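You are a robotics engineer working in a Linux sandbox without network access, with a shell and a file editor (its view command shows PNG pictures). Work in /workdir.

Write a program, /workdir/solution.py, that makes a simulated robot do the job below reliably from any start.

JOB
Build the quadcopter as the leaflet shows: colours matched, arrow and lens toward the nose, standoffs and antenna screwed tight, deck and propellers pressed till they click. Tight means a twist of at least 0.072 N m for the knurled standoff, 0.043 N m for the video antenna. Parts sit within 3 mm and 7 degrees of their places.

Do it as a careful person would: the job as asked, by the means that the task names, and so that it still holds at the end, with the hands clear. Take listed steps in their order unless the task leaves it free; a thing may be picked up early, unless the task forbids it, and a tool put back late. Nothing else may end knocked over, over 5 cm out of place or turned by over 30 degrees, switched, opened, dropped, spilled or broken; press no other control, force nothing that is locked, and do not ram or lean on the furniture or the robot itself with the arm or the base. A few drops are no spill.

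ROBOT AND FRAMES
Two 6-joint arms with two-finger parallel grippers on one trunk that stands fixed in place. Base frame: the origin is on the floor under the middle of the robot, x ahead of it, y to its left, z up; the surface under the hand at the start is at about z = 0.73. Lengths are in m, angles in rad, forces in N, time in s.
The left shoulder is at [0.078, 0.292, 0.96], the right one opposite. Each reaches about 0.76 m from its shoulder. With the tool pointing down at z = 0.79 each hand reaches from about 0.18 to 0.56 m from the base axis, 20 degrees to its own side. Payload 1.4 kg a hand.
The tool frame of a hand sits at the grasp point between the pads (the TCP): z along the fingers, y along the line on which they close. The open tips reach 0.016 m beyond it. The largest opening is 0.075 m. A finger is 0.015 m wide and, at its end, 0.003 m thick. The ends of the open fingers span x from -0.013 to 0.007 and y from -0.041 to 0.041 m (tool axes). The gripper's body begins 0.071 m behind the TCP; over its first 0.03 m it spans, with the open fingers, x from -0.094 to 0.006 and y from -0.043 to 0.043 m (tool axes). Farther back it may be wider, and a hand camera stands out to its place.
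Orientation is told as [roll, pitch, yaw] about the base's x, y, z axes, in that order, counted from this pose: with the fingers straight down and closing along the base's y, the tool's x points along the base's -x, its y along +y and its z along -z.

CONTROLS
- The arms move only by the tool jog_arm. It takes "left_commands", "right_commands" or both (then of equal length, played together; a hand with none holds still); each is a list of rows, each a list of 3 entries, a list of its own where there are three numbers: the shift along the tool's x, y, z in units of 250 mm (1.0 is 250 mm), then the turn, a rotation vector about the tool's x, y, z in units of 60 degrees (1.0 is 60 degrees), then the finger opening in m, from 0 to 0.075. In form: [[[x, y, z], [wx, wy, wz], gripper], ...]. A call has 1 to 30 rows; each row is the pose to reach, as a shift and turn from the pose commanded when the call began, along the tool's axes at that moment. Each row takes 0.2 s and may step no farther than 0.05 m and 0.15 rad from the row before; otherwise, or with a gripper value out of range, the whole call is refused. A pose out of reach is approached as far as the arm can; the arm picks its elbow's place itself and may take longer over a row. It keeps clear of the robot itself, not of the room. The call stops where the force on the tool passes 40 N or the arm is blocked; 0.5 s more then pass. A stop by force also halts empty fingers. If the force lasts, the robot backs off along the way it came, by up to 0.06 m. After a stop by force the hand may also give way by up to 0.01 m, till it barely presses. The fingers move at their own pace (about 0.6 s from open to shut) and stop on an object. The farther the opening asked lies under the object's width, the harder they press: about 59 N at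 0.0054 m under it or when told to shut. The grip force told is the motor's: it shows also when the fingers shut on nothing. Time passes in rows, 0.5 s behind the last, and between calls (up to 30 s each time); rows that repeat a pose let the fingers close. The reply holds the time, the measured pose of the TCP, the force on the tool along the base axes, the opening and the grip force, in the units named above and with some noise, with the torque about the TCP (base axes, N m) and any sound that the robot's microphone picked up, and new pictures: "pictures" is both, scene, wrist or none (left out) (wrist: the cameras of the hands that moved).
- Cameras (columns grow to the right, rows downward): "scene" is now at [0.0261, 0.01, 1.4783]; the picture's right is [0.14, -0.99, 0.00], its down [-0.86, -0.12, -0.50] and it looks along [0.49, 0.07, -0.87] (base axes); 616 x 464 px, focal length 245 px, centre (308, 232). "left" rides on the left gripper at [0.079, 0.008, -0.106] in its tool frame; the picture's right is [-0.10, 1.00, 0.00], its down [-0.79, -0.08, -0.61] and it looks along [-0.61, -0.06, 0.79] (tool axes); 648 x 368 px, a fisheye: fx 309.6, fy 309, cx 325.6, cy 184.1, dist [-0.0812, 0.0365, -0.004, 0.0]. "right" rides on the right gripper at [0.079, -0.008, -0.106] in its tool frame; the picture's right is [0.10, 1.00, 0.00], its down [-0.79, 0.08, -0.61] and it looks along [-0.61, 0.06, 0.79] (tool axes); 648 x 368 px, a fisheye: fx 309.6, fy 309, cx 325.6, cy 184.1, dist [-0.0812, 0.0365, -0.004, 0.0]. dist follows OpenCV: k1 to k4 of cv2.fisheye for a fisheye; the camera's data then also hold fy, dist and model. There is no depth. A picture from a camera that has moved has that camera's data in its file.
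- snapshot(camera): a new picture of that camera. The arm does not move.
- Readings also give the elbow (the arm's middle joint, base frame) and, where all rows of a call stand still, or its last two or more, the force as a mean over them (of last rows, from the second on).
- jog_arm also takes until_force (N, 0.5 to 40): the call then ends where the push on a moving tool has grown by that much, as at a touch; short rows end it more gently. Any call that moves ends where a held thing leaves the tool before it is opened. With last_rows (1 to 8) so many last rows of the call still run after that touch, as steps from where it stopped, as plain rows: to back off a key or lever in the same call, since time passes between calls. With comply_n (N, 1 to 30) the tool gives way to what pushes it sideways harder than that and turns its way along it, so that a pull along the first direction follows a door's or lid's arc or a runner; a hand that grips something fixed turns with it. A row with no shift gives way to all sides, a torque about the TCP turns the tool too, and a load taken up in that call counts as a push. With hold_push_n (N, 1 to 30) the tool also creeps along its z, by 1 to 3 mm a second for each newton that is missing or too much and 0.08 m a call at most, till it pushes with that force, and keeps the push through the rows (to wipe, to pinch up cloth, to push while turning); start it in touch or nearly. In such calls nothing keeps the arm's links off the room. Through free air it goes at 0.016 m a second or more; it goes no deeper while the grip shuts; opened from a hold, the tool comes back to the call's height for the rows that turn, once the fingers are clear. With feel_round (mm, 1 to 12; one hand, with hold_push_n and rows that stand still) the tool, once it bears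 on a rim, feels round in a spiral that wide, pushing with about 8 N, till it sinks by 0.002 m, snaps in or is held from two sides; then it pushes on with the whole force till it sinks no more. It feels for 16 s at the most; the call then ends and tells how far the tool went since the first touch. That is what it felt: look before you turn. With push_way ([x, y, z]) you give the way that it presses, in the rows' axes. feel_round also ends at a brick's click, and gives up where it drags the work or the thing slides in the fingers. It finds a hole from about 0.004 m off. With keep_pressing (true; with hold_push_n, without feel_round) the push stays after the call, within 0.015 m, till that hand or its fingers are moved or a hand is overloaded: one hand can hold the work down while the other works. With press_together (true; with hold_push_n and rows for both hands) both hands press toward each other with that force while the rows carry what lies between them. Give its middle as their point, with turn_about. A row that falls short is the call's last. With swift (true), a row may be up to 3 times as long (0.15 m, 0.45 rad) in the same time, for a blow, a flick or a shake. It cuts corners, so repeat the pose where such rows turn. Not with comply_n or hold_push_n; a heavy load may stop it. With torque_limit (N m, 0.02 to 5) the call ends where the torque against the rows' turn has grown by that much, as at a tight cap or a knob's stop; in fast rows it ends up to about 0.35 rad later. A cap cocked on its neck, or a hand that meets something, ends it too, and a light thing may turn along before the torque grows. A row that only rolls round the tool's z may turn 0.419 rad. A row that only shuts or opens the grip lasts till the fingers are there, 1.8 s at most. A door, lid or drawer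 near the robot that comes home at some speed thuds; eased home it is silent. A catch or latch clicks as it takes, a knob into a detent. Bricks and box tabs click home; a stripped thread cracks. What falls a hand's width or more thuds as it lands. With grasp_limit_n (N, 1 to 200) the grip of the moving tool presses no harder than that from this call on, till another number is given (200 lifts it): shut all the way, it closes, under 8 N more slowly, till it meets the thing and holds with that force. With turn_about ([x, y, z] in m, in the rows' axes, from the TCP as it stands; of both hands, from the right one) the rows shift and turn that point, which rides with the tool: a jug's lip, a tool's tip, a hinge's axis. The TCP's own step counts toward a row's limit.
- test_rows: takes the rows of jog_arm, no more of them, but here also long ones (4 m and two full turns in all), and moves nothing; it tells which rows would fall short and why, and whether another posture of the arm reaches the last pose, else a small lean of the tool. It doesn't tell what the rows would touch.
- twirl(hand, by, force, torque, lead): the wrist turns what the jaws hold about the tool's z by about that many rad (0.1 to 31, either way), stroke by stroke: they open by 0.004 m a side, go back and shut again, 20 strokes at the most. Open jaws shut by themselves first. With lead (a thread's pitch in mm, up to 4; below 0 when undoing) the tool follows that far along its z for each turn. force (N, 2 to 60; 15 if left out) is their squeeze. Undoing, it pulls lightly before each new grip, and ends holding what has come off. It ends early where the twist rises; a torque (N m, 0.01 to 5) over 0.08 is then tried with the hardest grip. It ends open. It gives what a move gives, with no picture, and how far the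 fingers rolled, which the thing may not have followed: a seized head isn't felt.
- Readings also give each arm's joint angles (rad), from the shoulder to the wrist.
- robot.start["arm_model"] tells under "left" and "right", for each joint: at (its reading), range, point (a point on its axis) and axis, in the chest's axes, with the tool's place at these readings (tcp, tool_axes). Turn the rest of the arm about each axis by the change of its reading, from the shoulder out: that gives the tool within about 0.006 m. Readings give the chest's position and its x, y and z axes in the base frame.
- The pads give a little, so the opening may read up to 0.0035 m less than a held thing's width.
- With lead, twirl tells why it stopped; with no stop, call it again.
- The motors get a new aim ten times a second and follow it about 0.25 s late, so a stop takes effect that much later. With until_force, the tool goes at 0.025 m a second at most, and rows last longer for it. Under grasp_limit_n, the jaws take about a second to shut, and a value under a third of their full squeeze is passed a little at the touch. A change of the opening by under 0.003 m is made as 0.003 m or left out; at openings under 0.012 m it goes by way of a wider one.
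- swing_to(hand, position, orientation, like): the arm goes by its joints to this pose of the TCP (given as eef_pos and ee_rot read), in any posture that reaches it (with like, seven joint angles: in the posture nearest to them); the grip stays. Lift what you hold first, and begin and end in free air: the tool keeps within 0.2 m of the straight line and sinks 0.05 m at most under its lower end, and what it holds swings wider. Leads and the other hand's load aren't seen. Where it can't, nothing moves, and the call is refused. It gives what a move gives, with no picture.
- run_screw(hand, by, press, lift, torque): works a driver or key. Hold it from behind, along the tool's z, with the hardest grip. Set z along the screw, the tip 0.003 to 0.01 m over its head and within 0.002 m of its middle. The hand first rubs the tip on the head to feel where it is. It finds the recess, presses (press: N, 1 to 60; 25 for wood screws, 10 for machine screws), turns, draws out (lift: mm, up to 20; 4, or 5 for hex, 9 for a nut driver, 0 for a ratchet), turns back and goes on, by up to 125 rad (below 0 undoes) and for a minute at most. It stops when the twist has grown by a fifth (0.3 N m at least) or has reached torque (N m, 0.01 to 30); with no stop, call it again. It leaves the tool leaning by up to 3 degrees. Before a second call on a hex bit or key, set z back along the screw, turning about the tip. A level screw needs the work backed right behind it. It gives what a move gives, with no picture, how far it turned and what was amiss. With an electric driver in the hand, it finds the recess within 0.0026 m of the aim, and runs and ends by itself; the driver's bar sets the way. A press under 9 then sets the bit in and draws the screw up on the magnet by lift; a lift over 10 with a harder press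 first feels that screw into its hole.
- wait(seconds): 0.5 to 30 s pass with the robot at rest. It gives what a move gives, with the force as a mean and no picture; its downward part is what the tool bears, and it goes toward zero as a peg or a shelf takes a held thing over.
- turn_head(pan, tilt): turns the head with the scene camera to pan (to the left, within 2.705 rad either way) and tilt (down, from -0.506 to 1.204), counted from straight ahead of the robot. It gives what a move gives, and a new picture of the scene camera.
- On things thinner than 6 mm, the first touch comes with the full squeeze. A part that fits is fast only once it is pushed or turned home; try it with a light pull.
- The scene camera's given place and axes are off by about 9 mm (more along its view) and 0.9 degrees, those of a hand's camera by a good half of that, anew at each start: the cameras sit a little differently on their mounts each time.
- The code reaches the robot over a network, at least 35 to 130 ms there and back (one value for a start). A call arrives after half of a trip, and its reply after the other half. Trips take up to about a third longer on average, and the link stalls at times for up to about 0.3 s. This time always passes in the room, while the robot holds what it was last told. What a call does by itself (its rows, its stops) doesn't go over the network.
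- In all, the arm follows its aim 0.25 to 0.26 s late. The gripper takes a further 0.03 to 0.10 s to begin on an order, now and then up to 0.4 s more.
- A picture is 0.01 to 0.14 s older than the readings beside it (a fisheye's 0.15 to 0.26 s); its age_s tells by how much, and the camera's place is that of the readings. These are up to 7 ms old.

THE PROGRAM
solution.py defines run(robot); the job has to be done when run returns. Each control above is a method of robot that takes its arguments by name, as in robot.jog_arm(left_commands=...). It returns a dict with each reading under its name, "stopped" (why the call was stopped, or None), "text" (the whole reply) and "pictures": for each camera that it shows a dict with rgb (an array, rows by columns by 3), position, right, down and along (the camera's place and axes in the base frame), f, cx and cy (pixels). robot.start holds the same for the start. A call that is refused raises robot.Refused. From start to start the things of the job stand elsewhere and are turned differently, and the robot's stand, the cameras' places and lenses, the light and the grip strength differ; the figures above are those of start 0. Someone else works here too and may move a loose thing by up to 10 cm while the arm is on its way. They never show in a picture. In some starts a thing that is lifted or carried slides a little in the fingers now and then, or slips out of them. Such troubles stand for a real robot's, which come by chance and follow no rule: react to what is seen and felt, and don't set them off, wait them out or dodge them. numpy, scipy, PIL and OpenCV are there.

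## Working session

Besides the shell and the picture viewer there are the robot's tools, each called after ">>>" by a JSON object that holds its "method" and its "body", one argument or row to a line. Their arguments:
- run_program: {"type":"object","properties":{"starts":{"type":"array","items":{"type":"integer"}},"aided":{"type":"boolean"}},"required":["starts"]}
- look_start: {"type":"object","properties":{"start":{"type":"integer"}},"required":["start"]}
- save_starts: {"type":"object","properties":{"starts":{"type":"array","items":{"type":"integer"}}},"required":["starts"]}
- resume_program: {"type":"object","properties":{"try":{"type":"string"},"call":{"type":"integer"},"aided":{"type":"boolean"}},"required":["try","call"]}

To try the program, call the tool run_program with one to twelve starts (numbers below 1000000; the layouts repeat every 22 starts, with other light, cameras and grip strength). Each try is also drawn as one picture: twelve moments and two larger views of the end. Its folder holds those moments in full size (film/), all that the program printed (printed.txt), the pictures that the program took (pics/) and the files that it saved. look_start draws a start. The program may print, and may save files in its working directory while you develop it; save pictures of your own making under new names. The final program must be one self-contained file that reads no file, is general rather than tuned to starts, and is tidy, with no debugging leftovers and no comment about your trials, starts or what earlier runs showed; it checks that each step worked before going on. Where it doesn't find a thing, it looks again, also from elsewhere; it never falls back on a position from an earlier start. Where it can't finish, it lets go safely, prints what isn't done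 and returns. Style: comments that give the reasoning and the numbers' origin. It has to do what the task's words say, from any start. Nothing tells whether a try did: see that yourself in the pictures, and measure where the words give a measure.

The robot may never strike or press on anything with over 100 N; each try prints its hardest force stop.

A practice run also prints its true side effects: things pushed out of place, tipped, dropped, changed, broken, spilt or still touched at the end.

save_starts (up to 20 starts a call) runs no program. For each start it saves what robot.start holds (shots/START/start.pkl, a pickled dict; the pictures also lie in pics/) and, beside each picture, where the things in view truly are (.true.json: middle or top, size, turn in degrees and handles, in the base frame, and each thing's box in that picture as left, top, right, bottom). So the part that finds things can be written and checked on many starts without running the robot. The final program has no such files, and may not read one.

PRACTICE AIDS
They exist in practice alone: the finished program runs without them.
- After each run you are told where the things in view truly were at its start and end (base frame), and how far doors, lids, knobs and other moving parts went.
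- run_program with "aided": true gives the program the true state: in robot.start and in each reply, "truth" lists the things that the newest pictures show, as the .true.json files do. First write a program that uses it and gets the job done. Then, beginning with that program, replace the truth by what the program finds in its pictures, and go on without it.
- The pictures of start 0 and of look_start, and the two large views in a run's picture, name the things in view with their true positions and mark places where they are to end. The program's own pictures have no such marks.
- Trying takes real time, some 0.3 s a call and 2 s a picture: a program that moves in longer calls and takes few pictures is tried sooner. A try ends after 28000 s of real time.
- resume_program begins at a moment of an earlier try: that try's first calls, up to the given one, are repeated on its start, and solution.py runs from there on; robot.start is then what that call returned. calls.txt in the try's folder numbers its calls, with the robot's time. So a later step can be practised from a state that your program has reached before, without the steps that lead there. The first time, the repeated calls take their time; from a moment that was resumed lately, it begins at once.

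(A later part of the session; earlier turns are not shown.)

```bash
cd /workdir && cat src/l_drive.py src/d_arm.py
```

```text
# ---------------------------------------------------------------------------
# Moving and looking.
# ---------------------------------------------------------------------------

# The survey's views for either hand: the camera's x and its y to the hand's own side (m), the hand's
# turn to that side and its lean forward (degrees). They keep the hands within 0.39 m of the middle,
# as a wall may stand at the table's edge.
SURVEY = [(0.28, 0.14, 0, 3), (0.15, 0.14, 0, 0), (0.15, 0.32, 0, 0), (0.28, 0.32, 0, 3), (0.44, 0.33, -80, 0),
          (0.38, 0.24, 0, 12), (0.44, 0.17, 80, 0), (0.29, 0.18, 70, 0)]
SURVEY_HEIGHT = 1.06


def straight(A, B, pace):
    """Poses from just after A to B."""
    step = step_between(A, B)
    n = int(max(norm(step[:3]) / pace, norm(step[3:]) / (4 * pace))) + 1
    return np.array([moved(A, step * (k + 1) / n) for k in range(n)])


class Trouble(Exception):
    """A step didn't go as planned; the caller looks again and tries anew."""


class Driver:
    def __init__(self, robot):
        self.robot = robot
        self.world = World([Arm(name, robot.start) for name in ("left", "right")])
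        self.hands = self.world.hands
        self.restless = False

    def note(self, reply):
        for hand in self.hands:
            hand.arm.read(reply)
        self.present()
        return reply

    def present(self):
        """Sets the belief's hands where they are now, after work on older pictures."""
        for hand in self.hands:
            hand.stand(hand.arm.q, hand.arm.gap)

    def play(self, aims, hold=0, **options):
        """Sends each hand through its aims. The reply tells whether that was cut short."""
        aims = {hand.arm: hand.arm.fill(some) for hand, some in aims.items()}
        n = max(map(len, aims.values())) + hold
        for k in range(0, n, 30):
            part = {arm: (rows + rows[-1:] * n)[k:min(k + 30, n)] for arm, rows in aims.items()}
            commands = {arm.name + "_commands": arm.rows(rows, arm.opening) for arm, rows in part.items()}
            reply = self.note(self.robot.jog_arm(**commands, **options))
            refused = "out of reach" in reply["text"] or "robot's body" in (reply["stopped"] or "")
            reply["short"] = bool(reply["stopped"]) or refused
            for arm, rows in part.items():
                arm.doubt = LOST if reply["short"] else arm.doubt + DRIFT * min(0.05 + norm(rows[-1] - arm.aim), 1.5)
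                arm.aim, arm.step = arm.q.copy() if reply["short"] else rows[-1], np.zeros(6)
                arm.wary += 0.003 * refused
            if reply["short"]:
                break
        return reply

    def move(self, paths, hold=1, free=True, **options):
        """Takes each hand along its path of joint angles; free: through free air."""
        trails = {hand: np.array([hand.arm.q, *path]) for hand, path in paths.items()}
        reply = self.play({hand: hand.arm.aims_along(path) for hand, path in paths.items()}, hold, **options)
        if reply["short"] and free:
            raise Trouble(reply["stopped"] or "a pose was out of reach")
        self.restless = max(norm(trail[-1] - trail[-5:][0]) for trail in trails.values()) > 0.15
        for hand, trail in trails.items():
            hand.arm.step = (trail[-1] - trail[-3:][0]) * free
        if free and (not self.restless or any(hand.arm.doubt is LOST for hand in paths)):
            self.settle()
        return reply

    def settle(self):
        """The arms creep on for up to a second after a long move."""
        for _ in range(4):
            if self.restless:
                before = [hand.arm.q for hand in self.hands]
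                self.note(self.robot.wait(seconds=0.5))
                self.restless = max(np.abs(hand.arm.q - q).max() for hand, q in zip(self.hands, before)) > 0.003
        for hand in self.hands:
            if hand.arm.step.any():
                hand.arm.learn()

    def glide(self, hand, T, pace=0.015, **options):
        """Straight to T, at so many metres a row."""
        path = hand.joints_for(straight(hand.pose, T, pace))
        if np.isinf(strain(hand, path[-1:], hand.gap, -0.1)[0]):
            raise Trouble("a pose is out of reach")
        return self.move({hand: path}, **options)

    def close_in(self, hand, T):
        """Straight to T through free air. Where the arm ends well off to a side, it goes on once more."""
        self.glide(hand, T)
        if norm((hand.pose - T)[:3, 3] * (1, 1, 0.5)) > 0.0022:
            self.glide(hand, T, 0.004)

    def descend(self, hand, T, within=0.0015):
        """The last few mm down to T, where something may be in the way. Friction may hold the arm short of it; it is then
        aimed lower by as much, which is about 0.6 N for each mm. More than 8 mm isn't friction. Tells how far above T it ends."""
        lower = 0.0
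        for _ in range(3):
            self.glide(hand, raised(T, -lower), 0.004, free=False)
            short = hand.pose[2, 3] - T[2, 3]
            lower += min(short, 0.004)
            if not within < short < 0.008:
                break
        return short

    def bend(self, hand, q, force):
        """How far past its place each joint is aimed for a push straight down: by its share of the push over its
        stiffness. So the soft wrist doesn't tip the thing or push it sideways."""
        point = PAD_MIDDLE if hand.held is None else apply(hand.held.local, hand.held.shape.middle)
        return hand.arm.jacobian(q, apply(hand.pose_at(q), point))[:3].T @ (-force * UP) / STIFFNESS

    def lean_on(self, hand, force, q=None):
        """Pushes straight down where the joints read q, or where they are."""
        q = hand.q if q is None else q
        bend = self.bend(hand, q, force)
        return self.play({hand: np.linspace(hand.arm.aim, q + bend + hand.arm.trail(q) * np.tanh(bend / 0.01), 5)[1:]}, 1)

    def push_along(self, hand, poses, force, **options):
        """Through the poses, pushing straight down all the way."""
        path = hand.joints_for(poses)
        return self.play({hand: [aim + self.bend(hand, q, force) for aim, q in zip(hand.arm.aims_along(path), path)]}, **options)

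    def ease(self, hand):
        """Takes the push off, so that the hand stays where it is when the fingers open."""
        self.play({hand: np.linspace(hand.arm.aim, hand.q, 3)[1:]})

    def rise(self, hand, by):
        """Straight up as far as the joints allow. A stop on the way, as when a finger brushes past, doesn't end it;
        the hand then also moves away from the robot's body."""
        goal = raised(hand.pose, by)
        for _ in range(3):
            path = hand.joints_for(straight(hand.pose, goal, 0.012))
            low, high = joint_bounds(path)
            if not self.move({hand: np.clip(path, low - 0.06, high + 0.06)}, 0, False)["short"]:
                return
            goal = shifted(goal, (0.01 * (hand.arm.clearance(hand.q, hand.gap) < 0.01), 0, 0))

    def route(self, hand, goal):
        """Joint angles up, across and down to the goal: as low and direct as the things in the way allow."""
        held, other = hand.held, self.world.other(hand)
        ground, others = self.world.ground(held), other.arm.balls(other.q)
        gap = max(hand.gap, hand.arm.opening)
        points = SKIN[:, :3] + np.outer(SKIN[:, 3], (0, gap / 2, 0))
        if held:
            points = np.vstack([points, apply(held.local, held.shape.points[held.shape.rank < 200 / len(held.shape.rank)])])
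        haven, low, routes = hand.arm.base + (0.31, 0.1 * hand.arm.side, 0), min(hand.pose[2, 3], goal[2, 3]), []
        for rise in (0, 0.03, 0.06, 0.1, 0.15):
            for pull in (0, 0.07, 0.18):
                legs = []
                for T in (hand.pose, goal):
                    up = raised(T, max(low + rise - T[2, 3], 0))
                    inward = (haven - up[:3, 3]) * (1, 1, 0)
                    pulled = shifted(up, unit(inward) * min(pull, norm(inward)))
                    legs.append(hand.joints_for(np.concatenate([T[None], straight(T, up, 0.03), straight(up, pulled, 0.04)])))
                a, b = legs[0][-1], legs[1][-1]
                across = hand.pose_at(np.linspace(a, b, int(max(np.abs(b - a).max() / 0.13, norm(b[:3] - a[:3]) / 0.11)) + 2))
                across = hand.joints_for(raised(across, np.maximum(low + rise - across[:, 2, 3], 0)))
                path = np.vstack([legs[0][1:], across, legs[1][::-1]])
                poses, balls = hand.pose_at(path), hand.arm.balls(path)
                skin = points @ poses[:, :3, :3].transpose(0, 2, 1) + poses[:, None, :3, 3] - 0.012 * UP
                trouble = (np.minimum(CRAMPED[ground.passes(skin, np.ones(len(points)))], 30) + 30 * ground.bars(balls)
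                           + np.minimum(strain(hand, path, gap, -0.02) / 2, 60) + 60 * (between_arms(balls, others) < 0))
                routes.append((trouble.sum() + 0.1 * len(path) + 10 * rise, path))
        return min(routes, key=lambda route: route[0])[1]

    def travel(self, hand, goal):
        self.move({hand: self.route(hand, goal)})

    def park(self, hand):
        if norm(hand.q - hand.arm.parked) > 0.1:
            self.travel(hand, hand.pose_at(hand.arm.parked))

    def set_fingers(self, hand, opening, squeeze=FULL):
        hand.arm.opening = min(opening, WIDEST)
        options = {} if squeeze == hand.arm.limit else {"grasp_limit_n": squeeze}
        hand.arm.limit = squeeze
        return self.play({hand: [hand.arm.aim]}, **options)

    def shoot(self, hand):
        self.settle()
        picture = Picture(hand, self.robot.snapshot(camera=hand.name)["pictures"][hand.name])
        picture.beside = self.world.other(hand).pieces()
        return picture

    def look(self, hand):
        self.present()
        picture = self.shoot(hand).develop()
        self.world.observe_fingers(picture)
        return picture

    def survey(self, shift=0.0):
        """Pictures of the whole table from both hands; shift: so much farther ahead and lower than usual."""
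        pictures = []
        for x, y, turn, lean in SURVEY:
            paths = {}
            for hand in self.hands:
                side = -hand.arm.side
                R = rot_z(side * turn * DEG) @ rot_y(-lean * DEG) @ DOWN
                paths[hand] = [hand.arm.inverse(pose(R, (x + shift, side * y, SURVEY_HEIGHT - abs(shift)) - R @ hand.camera.local[:3, 3]))]
            self.move(paths)
            pictures += [self.shoot(hand) for hand in self.hands]
        return pictures


# ---------------------------------------------------------------------------
# The arms. Links and joint ranges are those of robot.start["arm_model"].
# ---------------------------------------------------------------------------

JOINT_LOW = np.array([-2.583, -1.536, 0.035, -1.536, 0.035, -2.059])
JOINT_HIGH = np.array([3.019, 2.059, 3.054, 1.536, 3.107, 2.059])
LINKS = np.array([(0.02, 0, 0), (0, 0, 0.264), (-0.06, 0, 0.245), (0, 0, 0.074), (0.044, 0, 0.1663)])
# The weights (N) that each joint bears: of the elbow, the two parts of the wrist, and the hand.
WEIGHTS = np.triu(np.ones((6, 4)), -1)[[0, 1, 2, 3, 4, 4]] * (12.3, 4.9, 3.9, 6.9)
# How far a joint trails its aim while it moves (rad): its friction over its stiffness (N m/rad). The shoulder's
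# friction grows with its load (rad for each N m). A joint sticks and slips, so a step finer than FINEST does more harm than good.
TRAIL = np.array([0.0028, 0.0056, 0.006, 0.0044, 0.0055, 0.005])
TRAIL_BY_LOAD = np.array([0, 0.0009, 0, 0, 0, 0])
STIFFNESS = np.array([80, 80, 80, 10, 10, 10])
FINEST = np.array([0.0012, 0.0008, 0.001, 0.0015, 0.0025, 0.003])
# The robot doesn't tell its aim. That drifts a little with each move, and after a stop it is only roughly known.
DRIFT, LOST = spread(0.3, 0.3, 0.03, 0.03), spread(4, 4, 0.5, 0.5)
WIDEST = 0.075
FULL = 200  # as a limit to the grip's force, this lifts it
DOWN = np.diag([-1.0, 1.0, -1.0])  # the tool's axes with the fingers straight down
BALLS = np.r_[np.full(12, 0.042), 0.072, 0.042, 0.042]  # radii
# The robot refuses poses at which it would meet itself. By test_rows, it takes its hand as these balls (place in
# the tool's axes, and radius), and its trunk ends in a shelf with this front and top. That is true to 4 mm.
HAND_BALLS = np.array([(83, 0, -127, 25), (-45, 0, -115, 53)] + [
    (x, side * y, z, r) for side in (1, -1) for x, y, z, r in ((-86, 55, -62, 19), (-2, 38, 0, 20), (-2, 52, -56, 22), (-36, 28, -59, 46))]) * MM
SHELF = (0.156, 0.857)


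class Arm:
    """The kinematics of one arm, its readings, and what it was last told."""

    def __init__(self, name, reply):
        self.name = name
        self.side = 1 if name == "right" else -1
        self.base = np.array([0.06, -0.3 * self.side, 0.96])
        self.parked = np.array([-0.1 if name == "right" else -0.5, 0.1, 1.7, 1.25, np.pi / 2, 0])
        self.read(reply)
        self.aim, self.opening, self.limit = self.q.copy(), min(self.gap, WIDEST), FULL
        self.doubt, self.step = LOST, np.zeros(6)  # the aim's covariance, and the joints' last step if it was a free one
        self.wary = 0.0  # more room to keep from the robot's own body, after it has refused a pose

    def chain(self, q):
        """Points on the six joint axes, the axes, and the tool's pose."""
        A = rot_z(self.side * q[..., 0])
        p = self.base + A @ LINKS[0]
        points, axes = [self.base + 0 * p], [self.side * A[..., 2]]
        for k in (1, 2, 3):
            points.append(p)
            axes.append(A[..., 1])
            A = A @ rot_y(q[..., k])
            p = p + A @ LINKS[k]
        B = A @ rot_x(self.side * (q[..., 4] - np.pi / 2)) @ rot_z(self.side * q[..., 5])
        axes += [self.side * A[..., 0], self.side * B[..., 2]]
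        return np.stack(points + [p, p], axis=-2), np.stack(axes, axis=-2), pose(B, p + B @ LINKS[4])

    def forward(self, q):
        return self.chain(q)[2]

    def jacobian(self, q, point):
        points, axes, _ = self.chain(q)
        return np.vstack([np.cross(axes, point - points).T, axes.T])

    def loads(self, q):
        """Roughly, the torques of the arm's weight, taken to sit at the elbow, the wrist and the hand."""
        points, axes, T = self.chain(q)
        masses = np.concatenate([points[..., 2:5, :], (T @ (-0.03, 0, -0.1, 1))[..., None, :3]], axis=-2)
        moments = WEIGHTS @ masses - WEIGHTS.sum(axis=1)[:, None] * points
        return moments[..., 0] * axes[..., 1] - moments[..., 1] * axes[..., 0]

    def balls(self, q):
        """The middles of balls that cover the arm from the shoulder to the wrist, then the palm, the camera and the fingers."""
        points, axes, T = self.chain(q)
        shoulder, elbow, fourth, wrist = (points[..., k, :] for k in (1, 2, 3, 4))
        links = [a + (b - a) * k / 4 for a, b in ((shoulder, elbow), (elbow, fourth)) for k in range(4)]
        hand = [(T @ (x, 0, z, 1))[..., :3] for x, z in ((-0.044, -0.085), (0.07, -0.113), (-0.01, -0.02))]
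        return np.stack([shoulder - 0.06 * UP] + links + [fourth, wrist, wrist - 0.063 * self.side * axes[..., 4, :]] + hand, axis=-2)

    def clearance(self, q, gap):
        """The room between the hand and the robot's own upper arm and trunk."""
        T, links = self.forward(q), self.balls(q)
        at = HAND_BALLS[:, :3] @ T[..., :3, :3].swapaxes(-1, -2) + T[..., None, :3, 3]
        at += np.sign(HAND_BALLS[:, 1:2]) * (T[..., :3, 1] * np.maximum(np.asarray(gap)[..., None] - 0.04, 0) / 2)[..., None, :]
        shelf = np.linalg.norm(np.maximum(np.concatenate([at, links[..., 9:12, :]], axis=-2)[..., ::2] - SHELF, 0), axis=-1)
        own = distances(links[..., :8, :], at).min(axis=-2) - BALLS[0] - HAND_BALLS[:, 3]
        return np.minimum(own.min(axis=-1), (shelf - np.r_[HAND_BALLS[:, 3], BALLS[9:12]]).min(axis=-1))

    def trail(self, q):
        return TRAIL + TRAIL_BY_LOAD * np.abs(self.loads(q))

    def inverse(self, T):
        """The elbow-up joint angles for a tool pose; out of reach, the elbow is straight."""
        wrist = T[..., :3, 3] - T[..., :3, :3] @ LINKS[4] - self.base
        heading = np.arctan2(wrist[..., 1], wrist[..., 0])
        M = rot_z(-heading) @ T[..., :3, :3]
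        pitch = np.arctan2(M[..., 0, 2], M[..., 2, 2]) % (2 * np.pi)
        out = np.hypot(wrist[..., 0], wrist[..., 1]) - LINKS[0, 0] - LINKS[3, 2] * np.sin(pitch)
        up = wrist[..., 2] - LINKS[3, 2] * np.cos(pitch)
        a, b = LINKS[1, 2], np.hypot(LINKS[2, 0], LINKS[2, 2])
        bend = np.arccos(np.clip((out * out + up * up - a * a - b * b) / (2 * a * b), -1, 1))
        shoulder = np.arctan2(out, up) - np.arctan2(b * np.sin(bend), a + b * np.cos(bend))
        elbow = bend + np.arctan2(-LINKS[2, 0], LINKS[2, 2])
        return np.stack([self.side * heading, shoulder, elbow, pitch - shoulder - elbow,
                         np.pi / 2 - self.side * np.arcsin(np.clip(M[..., 1, 2], -1, 1)),
                         self.side * np.arctan2(M[..., 1, 0], M[..., 1, 1])], axis=-1)

    def read(self, reply):
        """The joints read in steps of 1.5 mrad; the TCP's place, given to 0.1 mm, refines them."""
        q = np.delete(reply[self.name + "_joint angles"], 2)
        p = self.forward(q)[:3, 3]
        J = self.jacobian(q, p)[:3]
        miss = np.array(reply[self.name + "_eef_pos"]) - p
        self.q = q + J.T @ np.linalg.solve(J @ J.T + np.eye(3) * 0.1 ** 2, miss)
        self.gap = reply[self.name + "_finger_gap"]
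        self.squeeze = reply[self.name + "_finger_force"]
        self.force = np.array(reply.get(self.name + "_mean force") or reply[self.name + "_ft_force"])
        self.torque = np.array(reply[self.name + "_wrist_torque"])

    def aims_along(self, path):
        """Aims that draw each joint along the path against its friction; one that is there is left alone."""
        aims, aim, at = [], self.q, self.q
        for q, trail in zip(path, self.trail(np.array(path))):
            moves = np.abs(q - at) > FINEST
            aim = np.where(moves, q + np.sign(q - at) * trail, aim)
            at = np.where(moves, q, at)
            aims.append(aim)
        return aims

    def learn(self):
        """In free air the aim lies just ahead of each joint's last step, give or take 2.5 mrad and 0.6 mm."""
        trail, moved_on = self.trail(self.q), np.abs(self.step) > 0.003
        miss = np.where(moved_on, self.q + np.sign(self.step) * trail, np.clip(self.aim, self.q - 1.5 * trail, self.q + 1.5 * trail)) - self.aim
        G = np.linalg.inv(self.jacobian(self.q, self.forward(self.q)[:3, 3]))
        H = G * (miss != 0)[:, None]
        gain = self.doubt @ H.T @ np.linalg.inv(H @ (self.doubt + spread(0.6, 0.6, 0, 0)) @ H.T + np.eye(6) * 0.0025 ** 2)
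        self.aim, self.doubt, self.step = self.aim + G @ gain @ miss, self.doubt - gain @ H @ self.doubt, np.zeros(6)

    def fill(self, aims):
        """The aims with more between them, so that no row passes 0.05 m or 0.15 rad."""
        rows, last = [], self.aim
        for aim in np.clip(aims, JOINT_LOW + 0.01, JOINT_HIGH - 0.01):
            for n in range(1, 200):
                between = np.linspace(last, aim, n + 1)
                poses = self.forward(between)
                steps = np.array([step_between(A, B) for A, B in zip(poses, poses[1:])]).reshape(-1, 2, 3)
                if (np.linalg.norm(steps, axis=2) < (0.048, 0.144)).all():
                    break
            rows += list(between[1:])
            last = aim
        return rows

    def rows(self, aims, opening):
        poses = inv(self.forward(self.aim)) @ self.forward(np.array(aims))
        return [[(T[:3, 3] / 0.25).tolist(), (vector_of(T[:3, :3]) / (60 * DEG)).tolist(), float(opening)]
                for T in poses]
```

```bash
cd /workdir && cat src/j_world.py src/e_belief.py
```

```text
# ---------------------------------------------------------------------------
# What is known of the hands and the things.
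# ---------------------------------------------------------------------------

STILL = np.zeros((6, 6))


def evidence(S, information, pull):
    """The log likelihood of a measurement of errors with the covariance S."""
    A = np.eye(6) + S @ information
    return (pull @ np.linalg.solve(A, S @ pull) - np.linalg.slogdet(A)[1]) / 2


def spins(kind):
    """The turns about its z that leave a thing the same."""
    return rot_z(np.linspace(0, 2 * np.pi, SYMMETRY.get(kind, 1), endpoint=False))


class World:
    def __init__(self, arms):
        self.belief = Belief()
        self.hands = [Hand(self.belief, arm) for arm in arms]
        self.things = [Thing(self.belief, kind) for kind, count in KINDS.items() for _ in range(count)]
        self.frame, self.leaflet = self.all("frame")[0], Thing(self.belief, "leaflet")
        self.table = self.site = None

    def all(self, kind):
        return [thing for thing in self.things if thing.kind == kind]

    def known(self, *but):
        return [thing for thing in self.things + [self.leaflet] if thing.found and thing not in but]

    def other(self, hand):
        return self.hands[hand is self.hands[0]]

    def ground(self, *but):
        half = SHAPES["table"].high[:2] + (0.1, 0.15)
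        ground = Ground([piece for thing in self.known(*but) for piece in thing.pieces()], self.table[:2] - half, self.table[:2] + half)
        ground.wall_in(self.table)
        return ground

    def fit(self, body, picture, pieces, others, slack, maybe=STILL, least=GOOD):
        """Fits the pieces, which move with the body, and takes the result in if it is good.
        maybe: how far the body would have gone if something has moved it."""
        T = body.pose
        H = body.motion(T[:3, 3]) - picture.hand.camera.motion(T[:3, 3])
        S = H @ self.belief.P @ H.T
        fit = Fit(picture, pieces, others, T, S + slack + maybe)
        if fit.quality > least:
            # Shapes and lenses aren't exact, however many edge points there are. The outline's size
            # is only true to half a pixel, which for a small thing leaves its distance and its tilt open.
            sight, off = fit.edges.points.mean(axis=0) - picture.eye, 0.5 / norm(fit.edges.uv.std(axis=0))
            floor = spread(0.1, 0.1, *[max(0.25, 0.7 * off / DEG)] * 2)
            floor[:3, :3] += np.outer(sight, sight) * max(0.004, off) ** 2
            middle = lever(T[:3, 3] - fit.edges.points.mean(axis=0))
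            floor = middle @ floor @ middle.T
            less = np.linalg.inv(np.eye(6) + fit.information @ floor)
            measured = less @ fit.information, less @ fit.pull
            fit.shifted = evidence(S + maybe, *measured) > evidence(S, *measured) + 1.5
            if fit.shifted:
                body.loosen(maybe)
            self.belief.update(H, *measured)
        return fit

    def observe_fingers(self, picture):
        picture.recall()
        hand = picture.hand
        others = [piece for thing in self.known() if norm(thing.middle - hand.pose[:3, 3]) < 0.12 for piece in thing.pieces()]
        return self.fit(hand, picture, hand.pieces()[:2], hand.pieces()[2:] + others, spread(0.5, 0.5, 0.1, 0.1))

    def observe(self, thing, picture, maybe=STILL, least=GOOD):
        """The frame is fitted along with what is built on it, save the arms and propellers, which have play."""
        picture.recall()
        along = [other for other in self.load(thing) if not other.kind.startswith(("red", "blue"))]
        near = [other for other in self.known(thing, *along)
                if norm(other.middle - thing.middle) < other.shape.radius + thing.shape.radius + 0.06]
        others = [piece for body in near + [picture.hand] for piece in body.pieces()] + picture.beside
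        pieces = [piece for body in [thing] + along for piece in body.pieces()]
        return self.fit(thing, picture, pieces, others, spread(0.5, 0.5, 0.3, 0.3), maybe, least)

    def follow(self, thing, picture, maybe):
        """How well the thing is seen about where it is believed to be, or a few times as far from there as maybe;
        0 if it isn't. Close to the expected place a poorer fit will do."""
        before = self.belief.save()
        quality = self.observe(thing, picture, maybe, FAIR).quality
        if quality < GOOD + 0.05:
            near = self.belief.save()
            self.belief.restore(before)
            farther = self.observe(thing, picture, 12 * maybe).quality
            if farther > max(quality + 0.04, GOOD):
                return farther
            self.belief.restore(near)
        return quality * (quality > FAIR)

    def views(self, thing, pictures):
        """The pictures that show most of the thing from near enough, the best first."""
        points = apply(thing.pose, thing.shape.points[thing.shape.rank < 40 / len(thing.shape.rank)])
        worth = []
        for picture in pictures:
            picture.recall()
            uv = picture.project(points[None])
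            share = (picture.lens.shows(uv) * sample(picture.free(), uv, cv2.INTER_NEAREST)).mean()
            distance = norm(picture.eye - thing.middle)
            worth.append(share / distance ** 2 if share > 0.45 and distance < 0.55 + thing.shape.radius else 0)
        return [pictures[i] for i in np.argsort(worth)[::-1] if worth[i]]

    def appraise(self, thing, T, covariance, pictures):
        """Tries the thing at T, and tells how well the best of these pictures bear that out."""
        thing.put(thing.parent, T, covariance)
        views = self.views(thing, pictures)[:3] if len(pictures) > 1 else pictures
        qualities = sorted(self.observe(thing, picture).quality for picture in views)[-2:]
        return np.mean(qualities) if qualities else 0.0

    def choose(self, thing, poses, covariance, pictures, sure=1.0, least=GOOD):
        """Puts the thing at the one of these poses that the pictures show best, if any is good."""
        before, best, quality = self.belief.save(), None, least
        for T in poses:
            self.belief.restore(before)
            appraised = self.appraise(thing, T, covariance, pictures)
            if appraised > quality:
                best, quality = self.belief.save(), appraised
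            if quality > sure:
                break
        self.belief.restore(best or before)
        return quality if best else 0.0

    def load(self, thing):
        """What is built on the thing."""
        return [other for other in self.known() if other.built] if thing is self.frame else []

    def whole(self, thing):
        """The thing's shape with all that is built on it."""
        parts = [(other.shape, inv(thing.pose) @ other.pose) for other in self.load(thing)]
        solids = [turned(solid, T[:3, :3], T[:3, 3] / MM) for shape, T in parts for solid in shape.solids]
        return Shape(thing.shape.solids + solids, 8) if solids else thing.shape

    def search(self, thing, chart, turns, least, count=8):
        """Looks all over the chart for the thing, lying in one of the given ways. The best places are kept as hints."""
        pictures, known, shape = [view[0] for view in chart.views], self.known(thing, *self.load(thing)), self.whole(thing)
        places = sorted((place for R in turns for place in chart.places(thing.kind, shape, R, known, count)), key=lambda place: -place[0])
        poses = [T for score, T in places[:count] if score > places[0][0] - 0.2]
        thing.attach(None)
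        several, before, ranked = len(pictures) > 1, self.belief.save(), []
        covariance = spread(3, 3, 3, max(4, 0.2 / thing.shape.radius)) if several else spread(20, 0.5, 0.7, 6)
        if thing.kind in FIXED:
            covariance = spread(5, 0.7, 0.1, 3)
        for T in poses:
            ranked.append((self.appraise(thing, self.onto_others(thing, T, known), covariance, pictures), thing.pose))
            self.belief.restore(before)
            if ranked[-1][0] > SURE + 0.04:
                break
        ranked.sort(key=lambda entry: -entry[0])
        best, quality = None, least
        for appraised, T in ranked[:3 if least < SURE and several else 1]:
            for variants in (self.turns_of, self.leans_of)[:1 + (several and thing.kind not in FIXED)]:
                if appraised > 0.3 and quality <= SURE and (variants == self.turns_of or appraised < SURE):
                    self.belief.restore(before)
                    appraised = self.choose(thing, [T] + variants(thing, T), covariance, pictures, 1.0, 0.3)
                    T = thing.pose
            if appraised > quality and quality <= SURE:
                best, quality = self.belief.save(), appraised
        self.belief.restore(best or before)
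        thing.hints = [apply(T, thing.shape.middle) for _, T in ranked[:2]]
        if best:
            thing.quality, thing.found, thing.stud = quality, True, 0.0
            if thing.kind == "standoff":
                self.tell_ends(thing, self.views(thing, pictures)[:5])
        return thing.found

    def onto_others(self, thing, T, others):
        """The pose on the table, raised onto what is known to lie there."""
        x, y, _ = apply(T, thing.shape.points[thing.shape.rank < 60 / len(thing.shape.rank)]).T
        near = [other for other in others if norm(other.middle - T[:3, 3]) < other.shape.radius + 2 * thing.shape.radius]
        tops = np.max([TABLE + 0 * x] + [heights(other.shape, other.pose, x, y)[0] for other in near], axis=0)
        return T if thing.kind in FIXED or thing is self.frame else raised(T, np.percentile(tops, 60) - TABLE)

    def turns_of(self, thing, T):
        n, centre = TURNS.get(thing.kind, 1), pose(None, apply(T, thing.shape.middle))
        angles = np.arange(1, n) * 2 * np.pi / n / SYMMETRY.get(thing.kind, 1)
        return [centre @ pose(rot_z(a)) @ inv(centre) @ T for a in angles]

    def leans_of(self, thing, T):
        """Poses with one side, or all of it, up on something about 10 mm high, and poses rolled about its x."""
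        lean, middle = 0.008 / thing.shape.radius, apply(T, thing.shape.middle)
        turns = [rot_of(lean * np.array([np.cos(a), np.sin(a), 0])) @ T[:3, :3] for a in np.arange(6) * np.pi / 3]
        turns += [T[:3, :3] @ rot_x(a * DEG) for a in (-36, -18, 18, 36) if thing.kind.endswith(("arm", "propeller"))]
        return [raised(T, 0.009)] + [shifted(resting(thing.shape, R), (*middle[:2], TABLE)) for R in turns]

    def tell_ends(self, standoff, pictures):
        """Turns a standoff end for end if its stud is at the other one. The steel has nearly the table's colour, but
        from the side it is a ridge, and on the end face it is brighter than the brass, where the bore is darker."""
        middle, axis = apply(standoff.pose, (0, 0, 0.015)), standoff.pose[:3, 2]
        for picture in pictures:
            picture.recall()
            sight = middle - picture.eye
            for way in (1, -1):
                along, across = way * np.array([15, 17, 18, 19, 20]) * MM, np.array([-1, 0, 1, -4.3, -3.5, 3.5, 4.3]) * MM
                points = middle + along[:, None, None] * axis + across[:, None] * unit(np.cross(axis, sight))
                colour = sample(picture.colour, picture.project(points))
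                ridge, facing = colour[:, :3].mean(axis=1) - colour[:, 3:].mean(axis=1), -way * axis @ unit(sight)
                signs = (np.clip(facing / 0.4, 0, 1) * ridge[0, 0]
                         + max(1 - abs(facing) / 0.5, 0) * (np.abs(ridge[1:, 0]) - 2 * ridge[1:, 2]).mean())
                standoff.stud += way * np.clip(signs, -0.3, 0.3) * 0.3 / norm(sight)
        if standoff.stud < 0:
            standoff.stud *= -1
            standoff.local = standoff.local @ pose(rot_y(np.pi), (0, 0, 0.03))

    def overlapping(self, thing):
        """The other things that are over or under this one."""
        x, y, _ = apply(thing.pose, thing.shape.points[thing.shape.rank < 150 / len(thing.shape.rank)]).T
        return [other for other in self.known(thing, *self.load(thing)) if norm(other.middle - thing.middle) < other.shape.radius + thing.shape.radius
                and (heights(other.shape, other.pose, x, y)[0] > 0).any()]

    def bottom(self, thing):
        """The height of the thing's underside beneath its middle."""
        return TABLE - self.unrest(thing)[0]

    def unrest(self, thing):
        """How far the thing would have to rise and tip to rest on the bare table."""
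        T = thing.pose
        downs = np.vstack([spins(thing.kind) @ -R[2] for R in rests(thing.kind)])
        down = downs[np.argmin(downs @ T[2, :3])]
        height = ((thing.shape.corners - thing.shape.middle) @ down).max()
        return np.r_[TABLE + height - thing.middle[2], vector_of(swing(T[:3, :3] @ down, -UP))[:2]]

    def propped(self, thing):
        """Whether a loose thing seems to lie on something that isn't known."""
        return thing.kind not in FIXED and not thing.built and self.bottom(thing) > TABLE + 0.003 and not self.overlapping(thing)

    def lay(self, thing):
        """A thing that seems to rest on the bare table in one of its stable ways does so exactly."""
        miss = self.unrest(thing)
        H, noise = thing.motion(thing.middle)[2:5], np.diag(np.array([0.3 * MM, 0.3 * DEG, 0.3 * DEG]) ** 2)
        if miss @ np.linalg.solve(H @ self.belief.P @ H.T + 9 * noise, miss) < 20 and not self.overlapping(thing):
            self.belief.update(H, np.linalg.inv(noise), np.linalg.solve(noise, miss))

    def calibrate(self, pictures):
        """Sets the hands' errors by things that are easy to tell and lie flat, found in single pictures."""
        for hand in self.hands:
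            cells = []
            for picture in pictures:
                if picture.hand is hand:
                    picture.recall()
                    cells.append(picture.small[picture.bare(0.33, 0.62, 0.42)])
            cells = np.vstack(cells)
            hand.white = np.median(cells / cells.mean(axis=1, keepdims=True), axis=0).astype(np.float32)
        for picture in pictures:
            picture.recall()
            self.observe_fingers(picture.develop())
            chart, seen = None, 0
            for thing in sorted(self.things, key=lambda thing: not thing.found):
                if thing.found:
                    seen += bool(self.views(thing, [picture])) and self.observe(thing, picture).quality > GOOD
                elif thing.kind in LANDMARKS and seen < 3:
                    chart = chart or Chart([picture], picture.eye[:2] - (0.15, 0.33), picture.eye[:2] + (0.4, 0.33))
                    seen += self.search(thing, chart, rests(thing.kind)[:1], GOOD + 0.04, 1)

    def take_stock(self, pictures):
        self.calibrate(pictures)
        chart = Chart(pictures)
        self.table = chart.table()
        chart.bound(self.table)
        for thing in self.things:
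            thing.found, thing.quality = False, 0.0
        self.leaflet.put(None, find_leaflet(pictures), STILL)
        self.leaflet.found = True
        self.gather(self.things, chart)

    def gather(self, things, chart):
        """Looks for these things. Sure finds come first, so that no poorer look-alike takes their places.
        One that was seen before may have fallen and lie in any way."""
        for least in (SURE, GOOD + 0.04):
            for thing in things:
                ways = rests(thing.kind)
                usual, fallen = [ways[thing.kind == "standoff"]], thing.quality and thing is not self.frame
                if not thing.found and (least == SURE or not fallen):
                    self.search(thing, chart, usual, least)
                if not thing.found and fallen:
                    self.search(thing, chart, ways, least, 12)
        for thing in things:
            if thing.found:
                self.lay(thing)

    def review(self, pictures, chart):
        """Checks the loose things that the pictures show, and looks for all that are missing."""
        chart.bound(self.table)
        doubted = []
        for thing in self.known():
            views = self.views(thing, pictures)[:3] if thing.kind not in FIXED and not thing.built else []
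            if len(views) > 1 and not sum(self.follow(thing, picture, NUDGED) for picture in views):
                thing.found = False
                doubted.append(thing)
        self.gather([thing for thing in self.things if not thing.found and thing.kind not in FIXED], chart)
        for thing in doubted:  # what isn't seen anywhere else may just be hidden
            thing.found = True


# ---------------------------------------------------------------------------
# One Kalman filter holds the errors of everything that is not known exactly:
# the joints' zeros, the cameras' mounts, and the pose of each thing relative to
# what carries it. So every picture improves the hands' calibration as well.
# ---------------------------------------------------------------------------

TABLE = 0.73


def lever(by):
    """Takes a small motion to the same motion told at a point that lies so far off."""
    A = np.eye(6)
    A[:3, 3:] = np.cross(np.eye(3), by).T
    return A


def twice(R):
    return np.kron(np.eye(2), R)


class Belief:
    def __init__(self):
        self.P = np.zeros((0, 0))
        self.bodies = []

    def enter(self, body, covariance):
        n, m = len(self.P), len(covariance)
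        self.P = np.pad(self.P, (0, m))
        self.P[n:, n:] = covariance
        self.bodies.append(body)
        return slice(n, n + m)

    def update(self, H, information, pull):
        """Takes in a measurement of H x, given as its information matrix and vector."""
        PH = self.P @ H.T
        gain = PH @ np.linalg.inv(np.eye(len(H)) + information @ H @ PH)
        P = self.P - gain @ information @ PH.T
        self.P = (P + P.T) / 2
        step = gain @ pull
        for body in self.bodies:
            body.correct(step[body.index])

    def save(self):
        return self.P.copy(), [dict(vars(body)) for body in self.bodies]

    def restore(self, saved):
        self.P = saved[0].copy()
        for body, state in zip(self.bodies, saved[1]):
            vars(body).update(state)

    def transform(self, index, rows):
        """The errors at index become rows times all the errors."""
        self.P[index] = rows @ self.P
        self.P[:, index] = self.P @ rows.T


class Body:
    """Something rigid that stands in the room (parent None) or is carried by another body."""

    def __init__(self, belief, parent, local, covariance):
        self.belief, self.parent, self.local = belief, parent, local
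        self.index = belief.enter(self, covariance)

    @property
    def pose(self):
        return self.local if self.parent is None else self.parent.pose @ self.local

    def correct(self, step):
        self.local = moved(self.local, step)

    def axes(self):
        return np.eye(6) if self.parent is None else twice(self.parent.pose[:3, :3])

    def motion(self, point):
        """How the errors move this body, at that point and in base axes."""
        H = np.zeros((6, len(self.belief.P))) if self.parent is None else self.parent.motion(point)
        H[:, self.index] += lever(point - self.pose[:3, 3]) @ self.axes()
        return H

    def attach(self, parent):
        T = self.pose
        H = self.motion(T[:3, 3]) - (0 if parent is None else parent.motion(T[:3, 3]))
        self.parent, self.local = parent, T if parent is None else inv(parent.pose) @ T
        self.belief.transform(self.index, self.axes().T @ H)

    def loosen(self, covariance):
        """It may have moved by that much, in base axes."""
        self.belief.P[self.index, self.index] += self.axes().T @ covariance @ self.axes()

    def put(self, parent, T, covariance):
        """Forgets what was known of the pose."""
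        self.parent, self.local = parent, T if parent is None else inv(parent.pose) @ T
        self.belief.P[self.index] = 0
        self.belief.P[:, self.index] = 0
        self.loosen(covariance)


class Thing(Body):
    def __init__(self, belief, kind):
        super().__init__(belief, None, np.eye(4), np.zeros((6, 6)))
        self.kind, self.shape = kind, SHAPES[kind]
        self.found = self.built = self.fast = False  # fast: also pressed or screwed home, where that is asked
        self.quality = self.stud = self.turned = 0.0
        self.hints, self.place = [], None

    @property
    def middle(self):
        return apply(self.pose, self.shape.middle)

    def pieces(self):
        return [(self.shape, self.pose)]


# The hand cameras' nominal mounts, as the task gives them.
def mount_of(side):
    R = rot_z(-side * 5.6 * DEG) @ rot_y(-37.75 * DEG) @ rot_z(np.pi / 2)
    return pose(R, (0.0795, -side * 0.0078, -0.106))


class Hand:
    """Where a hand truly is. Its arm's readings leave out the joints' zeros, how they bend under
    the arm's weight, the shoulder's true place, and a little sway that changes with the posture.
    The sizes of these come from comparing pictures of known things with the readings."""

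    BENDING = np.array([0.0009, 0.003, 0.017, 0.010])  # rad for each N m, joints 2 to 5
    DOUBT = np.diag(np.r_[np.array([0.4, 0.4, 0.4, 2, 1.5, 2]) * DEG, 0.0003, 0.001, 0.008, 0.008] ** 2)
    SWAY = spread(0.6, 0.6, 0.2, 0.2)

    def __init__(self, belief, arm):
        self.belief, self.arm, self.name = belief, arm, arm.name
        self.shoulder = Body(belief, None, pose(rot_y(-0.016), arm.base), spread(5, 4, 0.15, 0))
        self.errors = np.r_[np.zeros(6), self.BENDING, np.zeros(6)]
        self.index = belief.enter(self, block_diag(self.DOUBT, self.SWAY))
        self.q, self.gap = arm.q, arm.gap
        self.correct(0)
        self.camera = Body(belief, self, mount_of(arm.side), spread(4, 4, 0.4, 0.4))
        self.white = self.held = None

    def correct(self, step):
        self.errors = self.errors + step
        self.pose = self.pose_at(self.q)

    def slack(self, q):
        """How the errors change the joint angles."""
        return np.c_[np.eye(6), np.diag(self.arm.loads(q))[:, 1:5]]

    def offsets(self, q):
        return self.errors[:6] + self.arm.loads(q) * np.r_[0, self.errors[6:10], 0]

    def pose_at(self, q):
        T = self.arm.forward(q + self.offsets(q))
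        return moved(self.shoulder.local @ shifted(T, -self.arm.base), self.errors[10:])

    def joints_for(self, T):
        """The readings at which the tool is truly at T."""
        q = self.arm.inverse(shifted(inv(self.shoulder.local) @ moved(T, -self.errors[10:]), self.arm.base))
        return q - self.offsets(q - self.offsets(q))

    def motion(self, point):
        H, slack = self.shoulder.motion(point), self.slack(self.q)
        H[:, self.index] = np.c_[self.arm.jacobian(self.q + slack @ self.errors[:10], point) @ slack,
                                 lever(point - self.pose[:3, 3])]
        return H

    def stand(self, q, gap):
        travel = norm(q - self.q)
        self.q, self.gap = q, gap
        keep = np.exp(-travel / 3 - (travel / 0.6) ** 2)
        sway = slice(self.index.stop - 6, self.index.stop)
        self.belief.P[sway] *= keep
        self.belief.P[:, sway] *= keep
        self.belief.P[sway, sway] += (1 - keep ** 2) * self.SWAY
        self.correct(np.r_[np.zeros(10), (keep - 1) * self.errors[10:]])

    def pieces(self):
        fingers = [(shape, self.pose @ pose(None, (0, side * self.gap / 2, 0))) for shape, side in zip(FINGERS, (1, -1))]
        return fingers + [(PALM, self.pose)]
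```

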